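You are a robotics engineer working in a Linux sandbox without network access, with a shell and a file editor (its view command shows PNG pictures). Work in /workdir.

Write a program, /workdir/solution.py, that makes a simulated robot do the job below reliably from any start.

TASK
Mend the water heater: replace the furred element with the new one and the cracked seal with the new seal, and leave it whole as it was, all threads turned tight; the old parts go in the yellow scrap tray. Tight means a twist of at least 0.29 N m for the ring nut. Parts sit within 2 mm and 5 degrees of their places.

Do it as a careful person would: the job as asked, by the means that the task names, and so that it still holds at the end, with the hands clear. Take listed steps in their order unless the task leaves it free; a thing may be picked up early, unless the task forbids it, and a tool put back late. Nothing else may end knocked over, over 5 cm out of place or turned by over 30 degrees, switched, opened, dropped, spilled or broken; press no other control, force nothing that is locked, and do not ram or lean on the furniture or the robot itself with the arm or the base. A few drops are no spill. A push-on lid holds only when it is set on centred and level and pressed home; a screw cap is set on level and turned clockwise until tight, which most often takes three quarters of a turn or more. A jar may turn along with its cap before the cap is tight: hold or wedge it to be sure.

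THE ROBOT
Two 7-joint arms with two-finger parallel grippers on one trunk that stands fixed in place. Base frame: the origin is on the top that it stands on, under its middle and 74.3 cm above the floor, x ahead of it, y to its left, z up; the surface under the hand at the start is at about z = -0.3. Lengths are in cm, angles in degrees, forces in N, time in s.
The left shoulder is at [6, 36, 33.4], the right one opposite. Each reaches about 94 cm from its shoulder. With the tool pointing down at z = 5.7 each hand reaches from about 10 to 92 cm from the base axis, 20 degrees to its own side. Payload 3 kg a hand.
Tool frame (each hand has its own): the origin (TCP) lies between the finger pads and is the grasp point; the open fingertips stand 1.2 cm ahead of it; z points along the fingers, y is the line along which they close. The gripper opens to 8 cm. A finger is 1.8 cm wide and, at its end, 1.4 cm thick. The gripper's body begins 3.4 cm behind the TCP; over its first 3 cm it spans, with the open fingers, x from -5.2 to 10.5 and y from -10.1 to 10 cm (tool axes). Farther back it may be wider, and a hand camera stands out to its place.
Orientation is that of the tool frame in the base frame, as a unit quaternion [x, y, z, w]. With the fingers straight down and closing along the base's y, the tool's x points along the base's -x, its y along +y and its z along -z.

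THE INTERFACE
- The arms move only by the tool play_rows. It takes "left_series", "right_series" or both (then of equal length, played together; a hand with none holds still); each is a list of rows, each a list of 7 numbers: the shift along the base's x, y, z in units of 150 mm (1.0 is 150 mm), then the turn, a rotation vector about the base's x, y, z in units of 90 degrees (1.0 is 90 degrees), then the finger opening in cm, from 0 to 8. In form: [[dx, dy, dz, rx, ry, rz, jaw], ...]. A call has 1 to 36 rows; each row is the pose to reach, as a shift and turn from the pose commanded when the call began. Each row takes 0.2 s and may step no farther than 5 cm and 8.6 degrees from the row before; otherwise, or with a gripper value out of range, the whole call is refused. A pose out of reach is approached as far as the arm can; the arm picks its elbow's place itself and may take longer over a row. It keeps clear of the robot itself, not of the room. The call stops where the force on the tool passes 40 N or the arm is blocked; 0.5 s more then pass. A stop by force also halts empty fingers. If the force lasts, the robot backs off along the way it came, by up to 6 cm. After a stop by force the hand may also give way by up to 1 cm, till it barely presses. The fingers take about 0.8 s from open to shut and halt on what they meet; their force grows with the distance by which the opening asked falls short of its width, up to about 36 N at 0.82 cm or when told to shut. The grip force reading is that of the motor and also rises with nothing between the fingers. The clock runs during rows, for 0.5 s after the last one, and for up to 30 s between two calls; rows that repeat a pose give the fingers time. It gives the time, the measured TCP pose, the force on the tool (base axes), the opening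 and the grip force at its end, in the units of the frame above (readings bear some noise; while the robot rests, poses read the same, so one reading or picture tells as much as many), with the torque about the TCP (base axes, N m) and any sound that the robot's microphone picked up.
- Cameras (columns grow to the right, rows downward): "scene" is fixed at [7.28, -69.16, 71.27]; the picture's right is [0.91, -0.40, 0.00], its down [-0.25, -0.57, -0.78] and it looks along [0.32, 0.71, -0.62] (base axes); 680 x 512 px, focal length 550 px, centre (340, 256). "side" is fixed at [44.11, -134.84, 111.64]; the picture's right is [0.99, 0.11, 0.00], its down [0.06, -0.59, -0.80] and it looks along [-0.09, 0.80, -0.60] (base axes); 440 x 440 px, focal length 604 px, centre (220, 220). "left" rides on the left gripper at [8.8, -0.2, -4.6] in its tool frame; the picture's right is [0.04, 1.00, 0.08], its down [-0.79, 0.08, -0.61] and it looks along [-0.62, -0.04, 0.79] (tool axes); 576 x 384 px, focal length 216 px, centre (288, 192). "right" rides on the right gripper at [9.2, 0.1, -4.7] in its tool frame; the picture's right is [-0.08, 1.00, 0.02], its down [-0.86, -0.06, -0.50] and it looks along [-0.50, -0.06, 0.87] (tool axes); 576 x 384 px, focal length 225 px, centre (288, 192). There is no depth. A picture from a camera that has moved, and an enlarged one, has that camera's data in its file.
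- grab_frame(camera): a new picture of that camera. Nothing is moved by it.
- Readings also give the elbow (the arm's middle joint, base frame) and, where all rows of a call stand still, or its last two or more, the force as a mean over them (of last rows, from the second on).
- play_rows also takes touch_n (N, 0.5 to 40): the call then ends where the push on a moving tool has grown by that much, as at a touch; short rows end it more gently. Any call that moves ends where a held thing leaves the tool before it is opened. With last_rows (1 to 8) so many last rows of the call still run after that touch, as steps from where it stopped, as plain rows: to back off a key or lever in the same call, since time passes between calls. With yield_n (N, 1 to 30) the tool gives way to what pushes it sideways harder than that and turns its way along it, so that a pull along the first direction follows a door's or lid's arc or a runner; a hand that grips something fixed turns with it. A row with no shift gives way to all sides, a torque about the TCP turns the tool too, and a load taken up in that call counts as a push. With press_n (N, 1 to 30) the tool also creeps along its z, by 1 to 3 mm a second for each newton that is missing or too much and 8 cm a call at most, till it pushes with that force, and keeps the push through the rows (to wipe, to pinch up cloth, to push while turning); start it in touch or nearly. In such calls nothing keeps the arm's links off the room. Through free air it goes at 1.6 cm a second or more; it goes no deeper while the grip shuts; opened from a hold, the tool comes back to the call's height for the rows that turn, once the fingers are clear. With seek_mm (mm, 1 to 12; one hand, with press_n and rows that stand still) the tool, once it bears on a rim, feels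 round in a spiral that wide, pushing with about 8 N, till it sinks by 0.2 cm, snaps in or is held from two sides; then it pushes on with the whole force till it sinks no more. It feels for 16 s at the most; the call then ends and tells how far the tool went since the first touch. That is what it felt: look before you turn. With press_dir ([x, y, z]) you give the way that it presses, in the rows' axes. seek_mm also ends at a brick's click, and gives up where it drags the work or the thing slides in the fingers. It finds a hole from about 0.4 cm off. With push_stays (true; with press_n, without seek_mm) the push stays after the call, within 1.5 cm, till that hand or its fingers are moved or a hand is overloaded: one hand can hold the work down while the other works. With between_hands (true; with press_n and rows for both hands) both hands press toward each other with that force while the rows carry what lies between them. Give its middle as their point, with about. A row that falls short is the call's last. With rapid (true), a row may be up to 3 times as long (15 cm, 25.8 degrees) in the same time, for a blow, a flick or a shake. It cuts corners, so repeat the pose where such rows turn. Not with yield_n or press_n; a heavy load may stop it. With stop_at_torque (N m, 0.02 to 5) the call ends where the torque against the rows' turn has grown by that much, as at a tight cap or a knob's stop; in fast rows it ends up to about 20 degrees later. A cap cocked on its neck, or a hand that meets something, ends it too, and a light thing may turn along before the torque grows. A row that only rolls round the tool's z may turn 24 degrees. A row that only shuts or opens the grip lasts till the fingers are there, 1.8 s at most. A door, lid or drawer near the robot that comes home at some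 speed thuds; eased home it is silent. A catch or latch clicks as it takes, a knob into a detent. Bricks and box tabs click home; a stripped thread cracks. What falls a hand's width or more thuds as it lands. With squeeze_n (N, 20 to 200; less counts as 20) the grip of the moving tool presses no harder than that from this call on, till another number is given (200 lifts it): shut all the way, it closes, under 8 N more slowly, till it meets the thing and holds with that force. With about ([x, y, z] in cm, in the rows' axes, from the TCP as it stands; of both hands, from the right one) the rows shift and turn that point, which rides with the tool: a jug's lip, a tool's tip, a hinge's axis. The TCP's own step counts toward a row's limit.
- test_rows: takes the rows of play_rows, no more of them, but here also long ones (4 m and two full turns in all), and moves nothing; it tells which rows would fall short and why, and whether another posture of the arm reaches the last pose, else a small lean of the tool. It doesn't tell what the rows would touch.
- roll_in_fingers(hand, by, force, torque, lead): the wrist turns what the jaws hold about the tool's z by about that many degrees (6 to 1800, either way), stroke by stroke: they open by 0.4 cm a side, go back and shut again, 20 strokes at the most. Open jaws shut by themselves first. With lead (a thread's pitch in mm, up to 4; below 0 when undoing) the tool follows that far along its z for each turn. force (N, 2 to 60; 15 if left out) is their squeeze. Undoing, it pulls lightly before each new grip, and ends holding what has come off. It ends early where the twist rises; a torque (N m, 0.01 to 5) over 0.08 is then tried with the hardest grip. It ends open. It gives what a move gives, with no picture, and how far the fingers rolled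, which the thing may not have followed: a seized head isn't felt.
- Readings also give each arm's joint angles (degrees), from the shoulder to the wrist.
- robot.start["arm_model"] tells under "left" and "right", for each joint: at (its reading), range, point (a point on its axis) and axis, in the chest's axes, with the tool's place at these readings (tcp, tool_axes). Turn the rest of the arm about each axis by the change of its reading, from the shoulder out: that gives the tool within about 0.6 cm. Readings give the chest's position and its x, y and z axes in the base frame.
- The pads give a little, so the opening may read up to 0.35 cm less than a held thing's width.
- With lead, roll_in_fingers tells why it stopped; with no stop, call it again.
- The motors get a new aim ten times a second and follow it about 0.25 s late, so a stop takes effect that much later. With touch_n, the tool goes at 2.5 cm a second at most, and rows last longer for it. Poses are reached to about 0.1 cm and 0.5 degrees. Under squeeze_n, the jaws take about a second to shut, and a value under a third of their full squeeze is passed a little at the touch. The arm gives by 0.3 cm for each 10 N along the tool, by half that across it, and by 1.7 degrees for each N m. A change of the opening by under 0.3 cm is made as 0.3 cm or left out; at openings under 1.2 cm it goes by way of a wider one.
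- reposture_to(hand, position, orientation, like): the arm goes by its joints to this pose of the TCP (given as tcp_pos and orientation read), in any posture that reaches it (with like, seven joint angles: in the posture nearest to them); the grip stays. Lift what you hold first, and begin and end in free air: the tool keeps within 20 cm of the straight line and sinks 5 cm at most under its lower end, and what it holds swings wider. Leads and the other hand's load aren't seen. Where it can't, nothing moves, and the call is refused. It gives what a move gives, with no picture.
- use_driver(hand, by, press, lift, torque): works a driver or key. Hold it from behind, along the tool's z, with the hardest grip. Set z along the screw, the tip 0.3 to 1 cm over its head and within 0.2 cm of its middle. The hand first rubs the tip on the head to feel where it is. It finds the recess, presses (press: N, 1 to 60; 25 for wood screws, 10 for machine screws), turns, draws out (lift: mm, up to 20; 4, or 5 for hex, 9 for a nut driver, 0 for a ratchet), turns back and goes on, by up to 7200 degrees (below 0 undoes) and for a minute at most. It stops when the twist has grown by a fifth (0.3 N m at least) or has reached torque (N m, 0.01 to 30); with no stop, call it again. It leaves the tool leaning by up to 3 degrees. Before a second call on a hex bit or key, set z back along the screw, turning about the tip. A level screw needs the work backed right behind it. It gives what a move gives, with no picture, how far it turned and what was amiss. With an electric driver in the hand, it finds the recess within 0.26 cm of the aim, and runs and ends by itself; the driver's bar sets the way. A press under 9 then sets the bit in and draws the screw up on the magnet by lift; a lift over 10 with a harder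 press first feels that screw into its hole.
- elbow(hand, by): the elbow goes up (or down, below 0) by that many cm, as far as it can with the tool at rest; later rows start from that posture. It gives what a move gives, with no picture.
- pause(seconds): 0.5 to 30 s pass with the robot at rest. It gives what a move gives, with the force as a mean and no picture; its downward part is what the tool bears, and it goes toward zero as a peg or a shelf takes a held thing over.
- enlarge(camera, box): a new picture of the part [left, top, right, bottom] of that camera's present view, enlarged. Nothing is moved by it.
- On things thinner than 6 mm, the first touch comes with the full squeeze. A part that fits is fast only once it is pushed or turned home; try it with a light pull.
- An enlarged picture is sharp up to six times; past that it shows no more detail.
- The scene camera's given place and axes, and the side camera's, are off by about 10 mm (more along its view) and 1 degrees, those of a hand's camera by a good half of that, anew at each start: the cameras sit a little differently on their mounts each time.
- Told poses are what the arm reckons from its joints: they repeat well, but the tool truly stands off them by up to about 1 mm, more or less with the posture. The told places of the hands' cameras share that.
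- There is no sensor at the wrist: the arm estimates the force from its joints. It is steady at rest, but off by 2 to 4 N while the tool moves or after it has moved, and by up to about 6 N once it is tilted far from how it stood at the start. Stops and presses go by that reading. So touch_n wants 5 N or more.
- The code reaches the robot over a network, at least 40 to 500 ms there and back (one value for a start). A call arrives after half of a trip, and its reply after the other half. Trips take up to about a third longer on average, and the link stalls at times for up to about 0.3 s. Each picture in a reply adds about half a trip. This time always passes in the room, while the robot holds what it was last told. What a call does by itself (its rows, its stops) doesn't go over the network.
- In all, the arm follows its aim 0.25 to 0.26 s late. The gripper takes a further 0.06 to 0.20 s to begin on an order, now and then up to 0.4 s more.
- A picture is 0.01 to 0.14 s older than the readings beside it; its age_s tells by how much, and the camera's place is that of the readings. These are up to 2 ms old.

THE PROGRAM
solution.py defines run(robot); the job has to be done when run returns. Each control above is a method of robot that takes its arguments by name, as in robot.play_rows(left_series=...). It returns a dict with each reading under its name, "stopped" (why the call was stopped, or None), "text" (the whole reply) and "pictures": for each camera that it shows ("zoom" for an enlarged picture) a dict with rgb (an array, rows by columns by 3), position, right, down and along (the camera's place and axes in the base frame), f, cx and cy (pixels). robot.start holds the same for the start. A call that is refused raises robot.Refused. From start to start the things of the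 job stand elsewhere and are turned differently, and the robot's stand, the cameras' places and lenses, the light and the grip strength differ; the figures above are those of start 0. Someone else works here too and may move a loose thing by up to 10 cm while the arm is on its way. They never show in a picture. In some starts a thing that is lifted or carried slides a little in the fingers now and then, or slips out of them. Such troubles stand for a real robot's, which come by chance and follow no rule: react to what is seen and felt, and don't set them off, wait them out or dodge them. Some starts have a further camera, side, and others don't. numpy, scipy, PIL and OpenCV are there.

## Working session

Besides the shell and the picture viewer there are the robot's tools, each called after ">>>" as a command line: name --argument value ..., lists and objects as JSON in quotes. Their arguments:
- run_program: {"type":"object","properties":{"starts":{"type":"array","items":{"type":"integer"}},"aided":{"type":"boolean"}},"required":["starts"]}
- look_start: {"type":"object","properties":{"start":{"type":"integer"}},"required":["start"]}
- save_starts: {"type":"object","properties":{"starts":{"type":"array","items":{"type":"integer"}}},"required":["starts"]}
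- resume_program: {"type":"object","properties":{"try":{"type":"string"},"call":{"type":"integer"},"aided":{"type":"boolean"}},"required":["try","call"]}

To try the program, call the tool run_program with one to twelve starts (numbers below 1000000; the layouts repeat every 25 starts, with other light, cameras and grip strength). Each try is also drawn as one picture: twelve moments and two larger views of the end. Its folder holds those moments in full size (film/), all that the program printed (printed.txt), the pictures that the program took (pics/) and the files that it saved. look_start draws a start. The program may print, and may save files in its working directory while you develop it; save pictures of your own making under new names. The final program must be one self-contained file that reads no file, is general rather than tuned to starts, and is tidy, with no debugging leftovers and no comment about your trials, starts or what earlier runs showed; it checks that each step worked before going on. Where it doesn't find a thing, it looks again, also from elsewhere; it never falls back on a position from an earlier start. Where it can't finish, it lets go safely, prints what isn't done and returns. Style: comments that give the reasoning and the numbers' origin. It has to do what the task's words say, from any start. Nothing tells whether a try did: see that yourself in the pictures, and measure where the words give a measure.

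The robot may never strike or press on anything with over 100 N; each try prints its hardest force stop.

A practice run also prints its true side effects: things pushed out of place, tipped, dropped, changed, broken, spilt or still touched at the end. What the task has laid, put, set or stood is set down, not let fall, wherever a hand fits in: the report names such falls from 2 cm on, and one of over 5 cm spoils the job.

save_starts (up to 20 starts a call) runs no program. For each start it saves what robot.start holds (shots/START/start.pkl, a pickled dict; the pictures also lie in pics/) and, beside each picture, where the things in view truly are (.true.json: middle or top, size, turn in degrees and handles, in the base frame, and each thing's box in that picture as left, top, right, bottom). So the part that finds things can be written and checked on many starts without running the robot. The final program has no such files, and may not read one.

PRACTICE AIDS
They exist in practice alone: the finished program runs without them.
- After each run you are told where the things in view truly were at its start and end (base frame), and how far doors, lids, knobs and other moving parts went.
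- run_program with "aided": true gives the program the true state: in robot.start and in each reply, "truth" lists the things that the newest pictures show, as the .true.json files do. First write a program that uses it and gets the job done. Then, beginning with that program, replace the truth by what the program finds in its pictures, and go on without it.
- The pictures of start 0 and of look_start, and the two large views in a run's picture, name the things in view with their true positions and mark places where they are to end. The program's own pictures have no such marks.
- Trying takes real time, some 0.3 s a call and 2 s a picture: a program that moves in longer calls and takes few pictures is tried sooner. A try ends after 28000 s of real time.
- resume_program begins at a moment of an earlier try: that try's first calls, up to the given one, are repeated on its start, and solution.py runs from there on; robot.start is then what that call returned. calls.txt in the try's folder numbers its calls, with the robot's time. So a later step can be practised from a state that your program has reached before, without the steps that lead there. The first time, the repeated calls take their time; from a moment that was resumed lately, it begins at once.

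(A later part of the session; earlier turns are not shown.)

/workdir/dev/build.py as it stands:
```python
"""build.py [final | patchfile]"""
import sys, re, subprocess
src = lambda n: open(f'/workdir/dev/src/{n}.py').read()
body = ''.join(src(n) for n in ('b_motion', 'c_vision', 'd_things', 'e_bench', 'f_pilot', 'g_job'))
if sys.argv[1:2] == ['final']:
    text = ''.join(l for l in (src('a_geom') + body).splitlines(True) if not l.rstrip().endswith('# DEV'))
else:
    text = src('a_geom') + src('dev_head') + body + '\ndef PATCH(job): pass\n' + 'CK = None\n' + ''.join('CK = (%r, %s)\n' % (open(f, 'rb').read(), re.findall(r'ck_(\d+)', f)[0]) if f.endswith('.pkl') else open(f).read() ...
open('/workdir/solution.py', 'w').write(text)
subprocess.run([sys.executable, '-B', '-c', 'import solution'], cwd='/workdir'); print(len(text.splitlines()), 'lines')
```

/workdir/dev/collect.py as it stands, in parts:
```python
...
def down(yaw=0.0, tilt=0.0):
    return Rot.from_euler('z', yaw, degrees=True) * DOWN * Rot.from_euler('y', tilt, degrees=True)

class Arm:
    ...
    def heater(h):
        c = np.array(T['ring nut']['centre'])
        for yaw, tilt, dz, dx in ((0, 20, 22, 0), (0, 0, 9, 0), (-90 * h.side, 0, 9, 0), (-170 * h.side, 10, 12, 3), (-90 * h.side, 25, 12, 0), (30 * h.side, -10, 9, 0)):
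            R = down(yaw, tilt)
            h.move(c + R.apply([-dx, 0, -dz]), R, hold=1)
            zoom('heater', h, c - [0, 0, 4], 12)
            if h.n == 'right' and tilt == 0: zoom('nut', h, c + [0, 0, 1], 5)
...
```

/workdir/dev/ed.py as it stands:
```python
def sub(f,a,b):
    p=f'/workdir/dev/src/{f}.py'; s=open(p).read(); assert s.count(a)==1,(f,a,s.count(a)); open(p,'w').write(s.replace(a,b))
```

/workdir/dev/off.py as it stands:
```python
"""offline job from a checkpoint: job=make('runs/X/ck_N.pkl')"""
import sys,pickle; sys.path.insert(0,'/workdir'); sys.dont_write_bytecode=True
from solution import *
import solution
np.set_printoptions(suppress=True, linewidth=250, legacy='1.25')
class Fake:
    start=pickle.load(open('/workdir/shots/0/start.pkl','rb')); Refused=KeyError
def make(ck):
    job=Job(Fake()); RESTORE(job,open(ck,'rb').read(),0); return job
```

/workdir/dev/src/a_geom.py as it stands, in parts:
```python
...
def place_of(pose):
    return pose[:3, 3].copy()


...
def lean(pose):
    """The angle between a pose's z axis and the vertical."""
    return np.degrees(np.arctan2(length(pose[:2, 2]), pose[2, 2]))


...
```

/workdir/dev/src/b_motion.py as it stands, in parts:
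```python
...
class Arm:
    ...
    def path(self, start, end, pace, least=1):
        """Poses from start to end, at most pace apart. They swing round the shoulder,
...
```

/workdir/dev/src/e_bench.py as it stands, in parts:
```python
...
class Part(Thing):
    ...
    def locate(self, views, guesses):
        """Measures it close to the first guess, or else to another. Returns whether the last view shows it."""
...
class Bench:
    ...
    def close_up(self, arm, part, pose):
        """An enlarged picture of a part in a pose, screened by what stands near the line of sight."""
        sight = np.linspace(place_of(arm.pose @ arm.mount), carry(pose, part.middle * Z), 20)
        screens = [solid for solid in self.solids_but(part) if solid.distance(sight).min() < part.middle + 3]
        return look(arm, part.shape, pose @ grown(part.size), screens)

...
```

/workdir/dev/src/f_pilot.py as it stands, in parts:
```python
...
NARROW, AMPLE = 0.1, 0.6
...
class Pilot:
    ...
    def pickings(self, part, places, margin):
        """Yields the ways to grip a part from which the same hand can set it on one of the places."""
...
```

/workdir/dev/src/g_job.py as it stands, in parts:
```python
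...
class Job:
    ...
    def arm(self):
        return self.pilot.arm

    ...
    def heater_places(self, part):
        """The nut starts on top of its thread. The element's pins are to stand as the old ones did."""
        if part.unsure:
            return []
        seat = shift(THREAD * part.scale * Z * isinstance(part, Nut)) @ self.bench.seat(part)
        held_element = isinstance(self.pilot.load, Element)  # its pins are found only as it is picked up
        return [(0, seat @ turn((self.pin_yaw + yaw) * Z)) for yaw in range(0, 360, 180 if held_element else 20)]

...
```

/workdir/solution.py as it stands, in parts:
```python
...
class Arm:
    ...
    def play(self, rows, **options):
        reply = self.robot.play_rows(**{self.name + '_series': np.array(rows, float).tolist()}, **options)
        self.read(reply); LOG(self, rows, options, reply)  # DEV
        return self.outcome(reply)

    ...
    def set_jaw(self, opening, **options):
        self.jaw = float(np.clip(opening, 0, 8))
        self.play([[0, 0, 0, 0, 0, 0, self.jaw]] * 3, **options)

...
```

```bash
cd /workdir && for d in runs/069_* runs/070_*; do echo -n "$d: "; grep -v "^\[[0-9 ]*\]       [rl] " $d/log.txt | sed -n '/== screw/,$p' | grep -m1 "go right" | cut -c1-130; grep -v "^\[[0-9 ]*\]       [rl] " $d/log.txt | sed -n '/== screw/,$p' | grep -B1 -m1 "in hand" | head -1 | cut -c1-150; done; cat > /tmp/t2.py <<'E'
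import sys; sys.path.insert(0,'/workdir/dev')
from off import *
job=make('runs/070_start206/ck_236.pkl'); nut=job.bench.nut
for c in itertools.islice(job.pilot.pickings(nut, job.heater_places(nut), AMPLE),8): print(round(c.cost,1), c.arm.name, np.round(c.label,2))
E
python3 /tmp/t2.py
```

```text
runs/069_start179: [416 41]   go right [57.2 -6.1  3.1] [90.0, array([0., 0., 0.])] cost 0.2 [3.5 0.  0. ]
[426 42]   saw#51 ring nut  [57.31 -6.12  1.73] lean 0.2 yaw -120.0 s 1.068 [0.89] ERR [0.1  0.08 0.  ] tilt 0 dyaw -60.0
runs/069_start190: [491 38]   go right [60.1 -5.3  2. ] [90.0, array([0., 0., 0.])] cost 0.1 [3. 0. 0.]
[503 38]   saw#54 ring nut  [60.05 -5.34  1.12] lean 0.1 yaw -120.0 s 0.996 [0.83] ERR [-0.05  0.06 -0.02] tilt 0 dyaw -19.0
runs/069_start196: runs/069_start197: [445 43]   go right [ 52.  -25.8   2.5] [60.0, array([ 0.,  0., -0.])] cost 0.2 [3.4 0.  0. ]
[456 43]   saw#51 ring nut  [ 52.06 -25.84   1.03] lean 0.2 yaw -120.0 s 1.065 [0.92] ERR [ 0.07  0.06 -0.  ] tilt 0 dyaw -64.0
runs/069_start198: [475 42]   go right [19.6  0.4  1.8] [165.0, array([0., 1., 0.])] cost 0.2 [2.7 0.  0. ]
[485 42]   saw#58 ring nut  [19.64  0.48  1.04] lean 0.1 yaw -60.0 s 0.939 [0.97] ERR [-0.06 -0.02 -0.09] tilt 0 dyaw -60.0
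runs/069_start199: [419 42]   go right [58.5  0.2  2.4] [90.0, array([0., 1., 0.])] cost 0.2 [3.4 0.  0. ]
[428 42]   saw#55 ring nut  [58.57  0.25  1.04] lean 0.1 yaw -119.8 s 1.057 [0.89] ERR [-0.03  0.05 -0.01] tilt 0 dyaw -18.8
runs/069_start200: runs/069_start201: [493 48]   go right [60.8 -8.3  3.3] [90.0, array([0., 1., 0.])] cost 0.2 [3.5 0.  0. ]
[543 50]   saw#70 ring nut  [ 63.9  -17.73   1.89] lean 0.2 yaw 0.0 s 1.073 [0.9] ERR [ 0.11 -0.02 -0.03] tilt 0 dyaw -82.0
runs/069_start203: [451 41]   go right [ 53.3 -22.9   2. ] [75.0, array([ 0.,  0., -0.])] cost 0.2 [2.9 0.  0. ]
[461 41]   saw#59 ring nut  [ 53.42 -23.     1.12] lean 0.2 yaw -120.0 s 0.971 [0.95] ERR [ 0.02  0.01 -0.06] tilt 0 dyaw -18.0
runs/069_start204: [491 44]   go right [ 51.7 -24.5   3.2] [75.0, array([-0.,  1., -0.])] cost 0.2 [3.5 0.  0. ]
[501 44]   saw#55 ring nut  [ 51.74 -24.51   1.73] lean 0.3 yaw -150.0 s 1.068 [0.94] ERR [-0.05 -0.01 -0.  ] tilt 0 dyaw -60.0
runs/069_start209: [488 53]   go right [16.4 -1.4  3.1] [165.0, array([-0.,  0.,  0.])] cost 0.6 [3.5 0.  0. ]
[499 53]   saw#57 ring nut  [16.44 -1.45  1.6 ] lean 0.2 yaw -60.1 s 1.071 [0.94] ERR [-0.06 -0.05 -0.03] tilt 0 dyaw -19.1
runs/069_start219: [717 78]   go right [47.8 -6.5  2.7] [120.0, array([0., 1., 0.])] cost 0.4 [3.4 0.  0. ]
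[729 78]   saw#69 ring nut  [47.88 -6.47  1.24] lean 0.1 yaw -90.2 s 1.065 [0.97] ERR [-0.02 -0.06 -0.19] tilt 0 dyaw -19.2
runs/070_start196: [389 41]   go right [ 56.7 -22.    3.2] [75.0, array([-0.,  0., -0.])] cost 0.2 [3.3 0.  0. ]
[398 41]   saw#51 ring nut  [ 56.7  -22.01   1.99] lean 0.3 yaw -150.0 s 1.045 [0.92] ERR [0.1  0.   0.02] tilt 0 dyaw -21.0
runs/070_start200: [557 52]   go right [58.2 -9.4  2.7] [90.0, array([ 0., -1.,  0.])] cost 0.4 [3.1 0.  0. ]
[567 52]   saw#68 ring nut  [58.18 -9.42  1.57] lean 0.4 yaw -30.2 s 1.011 [0.92] ERR [-0.02 -0.01 -0.05] tilt 0 dyaw -2.2
runs/070_start205: [451 43]   go right [18.1 -0.2  3. ] [165.0, array([0., 1., 0.])] cost 0.2 [3.4 0.  0. ]
[461 43]   saw#55 ring nut  [18.16 -0.14  1.68] lean 0.3 yaw -60.0 s 1.061 [0.98] ERR [-0.05  0.06 -0.06] tilt 0 dyaw -60.0
runs/070_start206: [431 44]   go right [ 41.1 -30.1   1. ] [90.0, array([-0.,  0., -0.])] cost 2.4 [1.7 0.  0. ]
[440 45]   saw#55 ring nut  [ 41.03 -29.66   0.35] lean 7.5 yaw -120.1 s 0.991 [0.81] ERR [-0.08  0.64 -1.01] tilt 0 dyaw -20.1
runs/070_start207: [456 40]   go right [ 56.3 -12.9   2.5] [30.0, array([-0.,  0., -0.])] cost 0.6 [3.3 0.  0. ]
[468 40]   saw#51 ring nut  [ 56.39 -12.83   1.14] lean 0.4 yaw 120.0 s 1.047 [0.94] ERR [ 0.08 -0.02 -0.02] tilt 0 dyaw -20.0
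runs/070_start208: [398 38]   go right [55.7  0.4  3.1] [90.0, array([-0.,  1.,  0.])] cost 0.2 [3.1 0.  0. ]
[407 38]   saw#51 ring nut  [55.67  0.39  1.99] lean 0.2 yaw -120.0 s 1.003 [0.91] ERR [-0.03 -0.01 -0.04] tilt 0 dyaw -58.0
runs/070_start210: [533 38]   go right [56.6  6.7  2.7] [105.0, array([-0.,  1., -0.])] cost 0.2 [3.3 0.  0. ]
[546 38]   saw#52 ring nut  [56.64  6.66  1.34] lean 0.2 yaw -120.0 s 1.045 [0.89] ERR [-0.06  0.06 -0.03] tilt 0 dyaw -20.0
runs/070_start213: [442 40]   go right [ 57.4 -19.7   3. ] [75.0, array([-0.,  0., -0.])] cost 0.2 [3.3 0.  0. ]
[452 40]   saw#58 ring nut  [ 57.32 -19.67   1.66] lean 0.2 yaw -120.0 s 1.042 [0.93] ERR [-0.08  0.13 -0.01] tilt 0 dyaw -19.0
runs/070_start218: [513 46]   go right [ 63.1 -13.9   2.6] [75.0, array([-0.,  1., -0.])] cost 0.1 [3.3 0.  0. ]
[523 46]   saw#61 ring nut  [ 63.11 -13.93   1.34] lean 0.1 yaw -120.0 s 1.035 [0.92] ERR [ 0.01 -0.02 -0.04] tilt 0 dyaw -60.0
runs/070_start221: [437 41]   go right [ 56.8 -22.3   3.2] [45.0, array([-0.,  0.,  0.])] cost 0.4 [3.3 0.  0. ]
[447 42]   saw#52 ring nut  [ 56.73 -22.29   1.86] lean 0.3 yaw -180.0 s 1.044 [0.96] ERR [ 0.03  0.02 -0.01] tilt 0 dyaw -20.0
runs/070_start225: [548 41]   go right [58.1 -6.5  2.7] [90.0, array([-0.,  1.,  0.])] cost 0.2 [3.1 0.  0. ]
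[560 42]   saw#58 ring nut  [58.08 -6.52  1.62] lean 0.3 yaw -120.0 s 1.011 [0.87] ERR [-0.02 -0.01 -0.1 ] tilt 0 dyaw -60.0
runs/070_start229: [414 38]   go right [ 51.2 -24.1   3.1] [75.0, array([-0.,  1., -0.])] cost 0.2 [3.4 0.  0. ]
[470 41]   saw#58 ring nut  [ 60.51 -21.3    1.61] lean 0.2 yaw -0.0 s 1.064 [0.92] ERR [ 0.02  0.   -0.12] tilt 0 dyaw 90.0
2.5 right [1.7 0.  0. ]
2.6 right [ 3.  0. 10.]
2.6 right [ 3.  0. 10.]
2.6 right [1.7 0.  0. ]
2.6 right [1.7 0.  0. ]
2.6 right [ 3.  0. 10.]
2.8 right [1.7 0.  0. ]
2.8 right [3. 0. 0.]
```

```bash
cd /workdir && python3 - <<'E'
import sys; sys.path.insert(0,'dev')
from ed import sub
sub('e_bench','''        # body, 3.4 cm behind the TCP, has to stay 0.45 cm above them.
        return [(0, self.SLEEVE * self.scale - 2.95, 0), (1, 1.7, 0), (2, 0.5, 0)]
''','''        # body, 3.4 cm behind the TCP, has to stay 0.45 cm above them. The other grips are for a nut
        # that has fallen over: on an upright one they would take its top out of the camera's sight.
        by_top = [(0, self.SLEEVE * self.scale - 2.95, 0)]
        return by_top if lean(self.pose) < 30 else by_top + [(1, 1.7, 0), (2, 0.5, 0)]
''')
sub('g_job','''        seen = part.locate([self.bench.close_up(arm, part, part.pose)], [part.pose] + swings)
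''','''        seen = part.locate([self.bench.close_up(arm, part, part.pose)], [part.pose] + swings)
        in_hand = np.linalg.inv(arm.pose) @ part.pose
''')
sub('g_job','''        pilot.in_hand = np.linalg.inv(arm.pose) @ part.pose
        return seen
''','''        if abs(np.cross(in_hand[:3, 2], Y) @ place_of(in_hand)) > 1.2:
            return False  # a false fit: the axis of a round part runs between the pads, or they could not hold it
        pilot.in_hand = in_hand
        return seen
''')
E
cat dev/src/a_geom.py dev/src/b_motion.py; grep -n "part.pose" dev/src/g_job.py | cut -c1-140
```

```text
import contextlib
import functools
import heapq
import itertools
from collections import namedtuple

import cv2
import numpy as np
from scipy.sparse.csgraph import dijkstra
from scipy.spatial.transform import Rotation


class Setback(Exception):
    """A step went wrong in a way that a new look and another attempt may cure."""


class Overload(Setback):
    """The robot stopped a move because the force on the tool passed its limit."""


class GiveUp(Exception):
    """The job cannot be finished."""


# ----------------------------------------------------------------------------
# Geometry. Lengths are in cm and angles in degrees. A pose is a 4 x 4 matrix;
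# a frame is a pose that also enlarges a thing's model to its true size.
# ----------------------------------------------------------------------------

X, Y, Z = np.eye(3)


def shift(offset):
    pose = np.eye(4)
    pose[:3, 3] = offset
    return pose


def turn(vector):
    """The turn about a vector by its length in degrees."""
    pose = np.eye(4)
    pose[:3, :3] = Rotation.from_rotvec(vector, degrees=True).as_matrix()
    return pose


def grown(size):
    """The enlargement by one factor, or by one for each axis."""
    return np.diag(np.r_[np.ones(3) * size, 1])


def turn_between(start, end):
    """The rotation vector, in base axes, that takes one pose's axes to another's."""
    return Rotation.from_matrix(end[:3, :3] @ start[:3, :3].T).as_rotvec(degrees=True)


def carry(pose, points):
    return points @ pose[:3, :3].T + pose[:3, 3]


def place_of(pose):
    return pose[:3, 3].copy()


def length(vectors):
    return np.linalg.norm(vectors, axis=-1)


def unit(vectors):
    return vectors / np.maximum(length(vectors), 1e-9)[..., None]


def heading(vector):
    return np.degrees(np.arctan2(vector[1], vector[0]))


def lean(pose):
    """The angle between a pose's z axis and the vertical."""
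    return np.degrees(np.arctan2(length(pose[:2, 2]), pose[2, 2]))


def wrap(angle, period=360):
    return (angle + period / 2) % period - period / 2


def pointing_down(place, yaw=0.0, tilt=0.0):
    """A tool pose. Tilt is about the closing line and raises the camera's side."""
    return shift(place) @ turn(yaw * Z) @ turn((180 + tilt) * Y)


def box_points(low, high, spacing=1.5):
    """Points all over the faces of a box."""
    ticks = [np.linspace(a, b, int(np.ceil(abs(b - a) / spacing)) + 1) for a, b in zip(low, high)]
    points = np.array(list(itertools.product(*ticks)))
    return points[(np.isclose(points, low) | np.isclose(points, high)).any(axis=1)]


def spokes(count):
    """Unit vectors spread evenly round the z axis."""
    angles = np.arange(count) * 2 * np.pi / count
    return np.c_[np.cos(angles), np.sin(angles), np.zeros(count)]


class Solid:
    """A convex body, given by the outward normals and offsets of its faces."""

    def __init__(self, normals, offsets):
        self.normals, self.offsets = np.array(normals, float), np.array(offsets, float)

    @classmethod
    def box(cls, low, high):
        return cls(np.r_[-np.eye(3), np.eye(3)], np.r_[-np.array(low), high])

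    @classmethod
    def drum(cls, radius, bottom, top):
        return cls(np.r_[spokes(16), [-Z, Z]], [radius] * 16 + [-bottom, top])

    def at(self, frame):
        normals = self.normals @ np.linalg.inv(frame[:3, :3])
        return Solid(unit(normals), (self.offsets + normals @ frame[:3, 3]) / length(normals))

    def distance(self, points):
        """How far points lie outside; near corners it errs on the safe side."""
        return (points @ self.normals.T - self.offsets).max(axis=-1)

    def rise_over(self, points, margin):
        """How far points have to rise to pass over it by a margin; minus infinity for those beside it."""
        rates = np.where(np.abs(self.normals[:, 2]) < 1e-6, 1e-6, self.normals[:, 2])
        crossings = (self.offsets + margin - points @ self.normals.T) / rates
        leaves = crossings[..., rates > 0].min(axis=-1)
        return np.where(crossings[..., rates < 0].max(axis=-1, initial=-1e3) < leaves, leaves, -np.inf)

    def hides(self, eye, points, skin):
        """Which points the body, grown by skin, hides from an eye."""
        room = self.offsets + skin - self.normals @ eye
        rate = (points - eye) @ self.normals.T
        crossing = room / np.where(np.abs(rate) < 1e-9, 1e-9, rate)
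        enters = np.where(rate < 0, crossing, 0).max(axis=1, initial=0)
        leaves = np.where(rate >= 0, crossing, 1).min(axis=1, initial=1)
        return enters < leaves


# ----------------------------------------------------------------------------
# The arms
# ----------------------------------------------------------------------------

ROW_CM, ROW_DEGREES = 15.0, 90.0  # the units of play_rows
FINGERTIP = 1.2                   # the fingertips stand this far ahead of the TCP
TOUCH_N = 6.0                     # clear of the 2 to 4 N that the force is off in motion


class Arm:
    """One arm: its readings, its kinematics, its bulk and checked moves."""

    def __init__(self, robot, name):
        self.robot, self.name = robot, name
        start = robot.start
        self.read(start)
        self.jaw = min(8.0, self.gap)
        self.parked = self.calibrated = False

        model = start['arm_model'][name]
        chest = shift(start['chest position'])
        chest[:3, :3] = np.transpose(start['chest axes'])
        tool = shift(model['tcp'])
        tool[:3, :3] = np.transpose(model['tool_axes'])
        self.model_tool = chest @ tool
        self.model_joints = np.array(model['at'])
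        self.joint_points = carry(chest, np.array(model['point']))
        self.joint_axes = unit(np.array(model['axis']) @ chest[:3, :3].T)
        self.joint_ranges = np.array(model['range'])
        self.shoulder = self.joint_points[0]
        # The tool's yaw, counted from the arm's heading, at the middle of the last joint's range.
        self.easy_yaw = -self.joint_ranges[6].mean() * self.joint_axes[0, 2]

        self.mount = np.linalg.inv(self.pose) @ camera_pose(start['pictures'][name])
        self.camera_error = np.eye(4)  # the camera's true pose in its told frame, once calibrated
        self.body_points = np.concatenate([box_points(*box) for box in self.body_boxes()])

    def read(self, reply):
        self.pose = shift(reply[self.name + '_tcp_pos'])
        self.pose[:3, :3] = Rotation.from_quat(reply[self.name + '_orientation']).as_matrix()
        self.gap = reply[self.name + '_finger_gap']
        self.force = np.array(reply[self.name + '_force'])
        self.twist = reply[self.name + '_ft_torque'][2]
        self.joints = np.array(reply[self.name + '_joint angles'])

    # -- kinematics ----------------------------------------------------------

    def forward(self, joints):
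        """For many postures: the tool poses, and a point on and the axis of each joint."""
        moved = np.tile(np.eye(4), (len(joints), 1, 1))
        points, axes = [], []
        for angles, point, axis in zip((joints - self.model_joints).T, self.joint_points, self.joint_axes):
            points.append(moved[:, :3, :3] @ point + moved[:, :3, 3])
            axes.append(moved[:, :3, :3] @ axis)
            step = np.tile(np.eye(4), (len(joints), 1, 1))
            step[:, :3, :3] = Rotation.from_rotvec(np.outer(angles, axis), degrees=True).as_matrix()
            step[:, :3, 3] = point - step[:, :3, :3] @ point
            moved = moved @ step
        return moved @ self.model_tool, np.stack(points, 1), np.stack(axes, 1)

    def postures(self, poses):
        """Elbow-up postures for tool poses: joint angles, points in the forearm, degrees left to the limits."""
        poses = np.array(poses)
        joints = np.tile([0.0, 20, 0, 120, 0, 40, 0], (len(poses), 1))  # half stretched, tool down
        sense = self.joint_axes[0, 2]
        for row, pose in zip(joints, poses):
            bearing = heading(place_of(pose) - self.shoulder)
            row[[0, 2, 6]] = sense * np.array([bearing / 2, bearing / 2, bearing - self.yaw_and_swing(pose)[0]])
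        free = [0, 1, 3, 4, 5, 6]  # the third joint takes half the swing, which keeps a folded elbow from sticking out
        for _ in range(15):
            tools, points, axes = self.forward(joints)
            spin = Rotation.from_matrix(poses[:, :3, :3] @ tools[:, :3, :3].transpose(0, 2, 1)).as_rotvec()
            # A radian counts as 30 cm, about a link's length.
            error = np.c_[(poses[:, :3, 3] - tools[:, :3, 3]) / 30, spin]
            rates = np.concatenate([np.cross(axes, tools[:, None, :3, 3] - points) / 30, axes], 2)[:, free]
            step = np.linalg.solve(rates @ rates.transpose(0, 2, 1) + 1e-3 * np.eye(6), rates @ error[..., None])
            joints[:, free] += np.degrees(np.clip(step[..., 0], -0.5, 0.5))
        spare = np.minimum(joints - self.joint_ranges[:, 0], self.joint_ranges[:, 1] - joints)
        wrist_sides = [points[:, 5] + side * axes[:, 5] for side in (-5, 5)]
        forearms = np.stack([*np.linspace(points[:, 3], points[:, 5], 6), *wrist_sides], 1)
        return joints, forearms, np.where(length(error) < 0.01, spare.min(axis=1), -99)

    def middle_yaw(self, place):
        """The yaw of a tool that points down at a place, at the middle of the wrist's range."""
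        return heading(place - self.shoulder) + self.easy_yaw

    def yaw_and_swing(self, pose):
        """A tool pose as a yaw, unwrapped into the wrist's range, and a swing off the vertical."""
        quaternion = Rotation.from_matrix((pose @ turn(-180 * Y))[:3, :3]).as_quat()
        middle = self.middle_yaw(place_of(pose))
        yaw = middle + wrap(2 * np.degrees(np.arctan2(quaternion[2], quaternion[3])) - middle)
        level = pointing_down(place_of(pose), yaw)
        return yaw, level[:3, :3].T @ turn_between(level, pose)

    # -- bulk ----------------------------------------------------------------

    @staticmethod
    def finger_boxes(opening):
        """Each finger's tip, as the robot's data give it, and its cranked shank."""
        half = opening / 2
        right = [((-0.9, half, -0.7), (0.9, half + 1.4, FINGERTIP)),
                 ((-1.1, half + 0.3, -3.4), (1.1, half + 2.7, -0.3))]
        return right + [((a[0], -b[1], a[2]), (b[0], -a[1], b[2])) for a, b in right]

    @staticmethod
    @functools.cache
    def finger_points(opening):
        return np.concatenate([box_points(*box, spacing=0.8) for box in Arm.finger_boxes(opening)])

    def body_boxes(self):
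        """Gripper body, side box, camera, its bracket and the wrist, as seen from the side."""
        lens = place_of(self.mount)
        return [((-2.2, -10.3, -14), (2.2, 10.3, -3.4)),
                ((-5.2, -1.8, -8), (-2.2, 1.8, -4.4)),
                (lens + (-1.9, -1.6, -3.5), lens + (2.0, 1.6, 0.4)),
                ((2.2, -0.6, -9.6), (7.5, 0.6, -6.6)),
                ((-4.2, -4.2, -29), (4.2, 4.2, -11))]

    # -- moves ---------------------------------------------------------------

    def path(self, start, end, pace, least=1):
        """Poses from start to end, at most pace apart. They swing round the shoulder,
        so that the arm never has to fold up more on the way than at either end."""
        def unpack(pose):
            offset = place_of(pose) - self.shoulder
            yaw, swing = self.yaw_and_swing(pose)
            return np.r_[length(offset[:2]), heading(offset), offset[2], yaw, swing]

        first, last = unpack(start), unpack(end)
        if length(place_of(end) - place_of(start)) < 20 and length(turn_between(start, end)) < 20:
            last[3] = first[3] + wrap(last[3] - first[3])  # a small move never goes the long way round
        change = last - first
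        travel = length(change[:3] * (1, np.radians(max(first[0], last[0])), 1))
        turning = abs(change[3]) + length(change[4:])
        count = max(least, int(max(travel / pace, turning / 8.0)) + 1)  # a row may turn by 8.6 degrees
        poses = []
        for share in np.arange(1, count + 1) / count:
            now = first + share * change
            place = self.shoulder + carry(turn(now[1] * Z), np.array([now[0], 0, now[2]]))
            poses.append(pointing_down(place, now[3]) @ turn(now[4:]))
        return poses

    def rows(self, start, poses):
        """The rows for poses. A turn that passes 180 degrees goes on counting, rather than flip its sign."""
        rows, spin = [], np.zeros(3)
        for pose in poses:
            short = turn_between(start, pose)
            spin = short if length(short - spin) < 180 else short - 360 * unit(short)
            rows.append(np.r_[place_of(pose - start) / ROW_CM, spin / ROW_DEGREES, self.jaw].tolist())
        return rows

    def play(self, rows, **options):
        reply = self.robot.play_rows(**{self.name + '_series': np.array(rows, float).tolist()}, **options)
        self.read(reply); LOG(self, rows, options, reply)  # DEV
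        return self.outcome(reply)

    def outcome(self, reply):
        """Returns whether a stop that was asked for ended a move; other stops are setbacks."""
        self.read(reply)
        stop = reply['stopped']
        if stop and 'passed its limit' in stop:
            raise Overload('the hand met too much force')
        if stop and 'asked' not in stop:
            raise Setback(stop.split(';')[0])
        if 'out of reach' in reply['text']:
            raise Setback('a pose was out of reach')
        return bool(stop)

    def follow(self, poses, **options):
        """Goes through poses, in calls short enough to keep each turn under 180 degrees."""
        start = self.pose
        for index in range(0, len(poses), 21):
            part = poses[index:index + 21]
            if self.play(self.rows(start, part + part[-1:]), **options):  # the repeated row lets it settle
                return True
            start = part[-1]
        return False

    def move(self, pose, pace=3.0, **options):
        return self.follow(self.path(self.pose, pose, pace), **options)

    def rise(self, height, pace=2.0, **options):
        return self.move(shift(height * Z) @ self.pose, pace, **options)

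    def straighten(self):
        """Rows let the elbow wander a little further with every loop. This takes it back, in free air."""
        joints = self.postures([self.pose])[0][0]
        if np.abs(joints - self.joints).max() > 12:
            DBG('   straighten', self.name, np.round(self.joints), np.round(joints))  # DEV
            with contextlib.suppress(self.robot.Refused):
                self.outcome(self.robot.reposture_to(
                    hand=self.name, position=place_of(self.pose).tolist(), like=joints.tolist(),
                    orientation=Rotation.from_matrix(self.pose[:3, :3]).as_quat().tolist()))

    def can_follow(self, poses):
        """Asks the robot, which also knows its own body, whether the poses are in reach."""
        stride = len(poses) // 36 + 1
        rows = self.rows(self.pose, poses[::-1][::stride][::-1])
        answer = self.robot.test_rows(**{self.name + '_series': rows})
        if 'fall short' in answer['text']: DBG('   test', self.name, np.round(place_of(poses[-1]), 1), answer['text'][answer['text'].find('('):][:150])  # DEV
        return 'fall short' not in answer['text']

    def set_jaw(self, opening, **options):
        self.jaw = float(np.clip(opening, 0, 8))
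        self.play([[0, 0, 0, 0, 0, 0, self.jaw]] * 3, **options)

    def roll(self, angle, pace, lead=0.0, **options):
        """Turns about the vertical through the TCP, rising by lead for each turn anticlockwise."""
        count = int(np.ceil(abs(angle) / pace))
        angles = np.arange(1, count + 1) * angle / count
        return self.play([[0, 0, lead * a / 360 / ROW_CM, 0, 0, a / ROW_DEGREES, self.jaw] for a in angles], **options)


def camera_pose(picture):
    pose = shift(picture['position'])
    axes = np.array([picture['right'], picture['down'], picture['along']]).T
    pose[:3, :3] = Rotation.from_matrix(axes).as_matrix()
    return pose
91:            part.unsure = isinstance(part, Element) and lean(part.pose) > 10  # its pins show only when it stands
120:            part.pose = way.place
176:            arm.move(shift(height * Z) @ part.pose @ grip, pace=2)
177:            views.append(self.bench.close_up(arm, part, part.pose))
178:            if not part.locate(views, [part.pose]):
181:            if length(place_of(part.pose @ grip - choice.tool)) > 1 or length(turn_between(choice.place, part.pose)) > 8:
184:            tool = part.pose @ grip
186:            grip = np.linalg.inv(part.pose) @ tool
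188:        on_heater = length((part.pose - self.bench.seat(part))[:2, 3]) < 1
192:            tool = part.pose @ grip
196:        self.pilot.load, self.pilot.in_hand = part, np.linalg.inv(arm.pose) @ part.pose
214:        part.pose = arm.pose @ pilot.in_hand
219:        seen = part.locate([self.bench.close_up(arm, part, part.pose)], [part.pose] + swings)
220:        in_hand = np.linalg.inv(arm.pose) @ part.pose
221:        DBG('   in hand', np.round(place_of(np.linalg.inv(arm.pose) @ part.pose - pilot.in_hand), 2), np.round(turn_between(pilot.in_han
275:        pilot.load, part.pose = None, choice.place
279:        view = bench.close_up(arm, part, part.pose)
280:        if not part.locate([view], [part.pose]):
293:        part.missed_at.append(place_of(part.pose))
303:        offset = carry(part.pose, neck) - carry(seat, neck)
304:        twist = wrap(turn_between(seat, part.pose)[2], 180) * isinstance(part, Element)
305:        DBG('  seat', part.name, np.round(offset, 2), 'lean %.1f twist %.1f' % (lean(part.pose), twist))  # DEV
307:                or lean(part.pose) > 6 or abs(twist) > 3):
```

```bash
cd /workdir && python3 dev/build.py runs/070_start206/ck_236.pkl && wc -l solution.py
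```

```text
1799 lines
1799 solution.py
```

>>> resume_program --try "070_start206" --call 236 --aided true

```text
start 206: the program ran to its end; ended at 571 s after 73 calls; force stops 0; side effects: none; picture: runs/071_start206/film.png
truly, at the start (base frame, cm): new seal middle [21.3, -8.4, -0.2], turned 33.0 degrees; new element middle [19.6, -19.1, 5.3], turned -44.0 degrees; ring nut middle [35.1, -3.1, 11.0], turned -84.0 degrees; furred element middle [35.1, -3.1, 9.6], turned -84.0 degrees; yellow scrap tray top [17.5, 16.4, -0.2], turned -75.0 degrees; leaflet middle [56.7, 19.1, 12.6], turned -91.0 degrees; element stand middle [49.2, -13.2, 3.8], turned -128.0 degrees
truly, at the end (base frame, cm): new seal middle [35.1, -3.1, 11.1], turned -21.0 degrees; new element middle [35.1, -3.1, 9.6], turned -84.0 degrees; ring nut middle [35.1, -3.1, 11.0], turned -134.0 degrees; furred element middle [14.4, 11.4, 5.7], turned -35.0 degrees; cracked seal middle [22.1, 17.5, 0.3], turned 23.0 degrees; yellow scrap tray top [17.5, 16.4, -0.2], turned -75.0 degrees
The heater is mended, and the old parts are in the tray.
[571 2] end elbow (37.22, 570.8) press None
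```

```bash
cd /workdir && cat dev/build.py dev/src/dev_tail.py dev/ed.py; grep -n "\.force\|\.twist\b" dev/src/[a-g]_*.py | cut -c1-140
```

```text
"""build.py [final | patchfile]"""
import sys, re, subprocess
src = lambda n: open(f'/workdir/dev/src/{n}.py').read()
body = ''.join(src(n) for n in ('b_motion', 'c_vision', 'd_things', 'e_bench', 'f_pilot', 'g_job'))
if sys.argv[1:2] == ['final']:
    text = ''.join(l for l in (src('a_geom') + body).splitlines(True) if not l.rstrip().endswith('# DEV'))
else:
    text = src('a_geom') + src('dev_head') + body + '\ndef PATCH(job): pass\n' + 'CK = None\n' + ''.join('CK = (%r, %s)\n' % (open(f, 'rb').read(), re.findall(r'ck_(\d+)', f)[0]) if f.endswith('.pkl') else open(f).read() for f in sys.argv[1:]) + src('dev_tail')
open('/workdir/solution.py', 'w').write(text)
subprocess.run([sys.executable, '-B', '-c', 'import solution'], cwd='/workdir'); print(len(text.splitlines()), 'lines')


def run(robot):
    out = sys.stdout; sys.stdout = open('log.txt', 'w', buffering=1); STATE['on'] = 1; np.set_printoptions(suppress=True, linewidth=250, legacy='1.25')
    try: job = Job(Spy(robot)); CK and RESTORE(job, *CK); PATCH(job); job.run()
    except Exception: print('CRASH', traceback.format_exc()); print('CRASH', traceback.format_exc()[-600:], file=out)
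    finally: DBG('end', 'elbow', STATE.get('ey'), 'press', STATE.get('press')); pickle.dump(DATA, open('data.pkl', 'wb')); sys.stdout.close(); sys.stdout = out
    for l in open('log.txt'):
        if "INJECTED" not in l and l.startswith(("Trying", "Stopped", "The heater")) or '] end ' in l: print(l.strip()[:150])
def sub(f,a,b):
    p=f'/workdir/dev/src/{f}.py'; s=open(p).read(); assert s.count(a)==1,(f,a,s.count(a)); open(p,'w').write(s.replace(a,b))
dev/src/b_motion.py:44:        self.force = np.array(reply[self.name + '_force'])
dev/src/b_motion.py:45:        self.twist = reply[self.name + '_ft_torque'][2]
dev/src/g_job.py:335:                self.twist(nut, STROKE, 12)
dev/src/g_job.py:351:                    stopped = self.twist(nut, -15, 1.5, stop_at_torque=TIGHT)
dev/src/g_job.py:353:                    stopped = self.twist(nut, -STROKE / 2 - yaw, 7, stop_at_torque=0.35)
```

```bash
cd /workdir && python3 - <<'E'
import sys; sys.path.insert(0,'dev')
from ed import sub
sub('a_geom','''import contextlib
import functools
''','''"""Mends the water heater.

The ring nut comes off, the furred element and the cracked seal go in the scrap tray, the new
seal and the new element go in, and the nut is screwed back on till it is tight.

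Everything is found with a hand's camera, by fitting the outlines of the things to its pictures.
Each part is measured before it is gripped, again in the fingers, and once more when it has been
set down. A step whose check fails is tried anew from a fresh look at the bench, which also covers
a part that someone has moved or that has slipped out of the fingers.
"""

import contextlib
import functools
''')
sub('b_motion','''        self.force = np.array(reply[self.name + '_force'])
        self.twist = reply[self.name + '_ft_torque'][2]
''','''        self.twist = reply[self.name + '_ft_torque'][2]  # DEV
''')
sub('b_motion','''    def set_jaw(self, opening, **options):
        self.jaw = float(np.clip(opening, 0, 8))
        self.play([[0, 0, 0, 0, 0, 0, self.jaw]] * 3, **options)
''','''    def set_jaw(self, opening):
        self.jaw = float(np.clip(opening, 0, 8))
        self.play([[0, 0, 0, 0, 0, 0, self.jaw]] * 3)
''')
sub('g_job','''        with contextlib.suppress(Setback):  # the next attempt starts from wherever the hand has got to
''','''        with contextlib.suppress(Setback, self.robot.Refused):  # the next attempt starts from wherever the hand is
''')
sub('g_job','''        with contextlib.suppress(Setback):
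            if part:
''','''        with contextlib.suppress(Setback, self.robot.Refused):
            if part:
''')
E
grep -n "set_jaw(" dev/src/[b-g]_*.py | cut -c1-120; python3 dev/build.py final && cp solution.py dev/final_v1.py; grep -n "DBG\|CHECK\|SNAP\|STATE\|LOG(\|DEV" solution.py | head; awk 'length>120' solution.py | wc -l; awk 'length>120 {print FILENAME":"FNR": "length}' solution.py
```

```text
dev/src/b_motion.py:204:    def set_jaw(self, opening):
dev/src/g_job.py:174:        arm.set_jaw(part.opening)
dev/src/g_job.py:204:        self.arm.set_jaw(0)
dev/src/g_job.py:288:        self.arm.set_jaw(part.release)
dev/src/g_job.py:317:        self.arm.set_jaw(nut.opening)
dev/src/g_job.py:372:                arm.set_jaw(max(arm.jaw, arm.gap + 1))
1726 lines
11
solution.py:623: 121
solution.py:771: 121
solution.py:798: 121
solution.py:871: 126
solution.py:1093: 121
solution.py:1099: 121
solution.py:1284: 121
solution.py:1522: 121
solution.py:1598: 126
solution.py:1637: 121
solution.py:1664: 126
```

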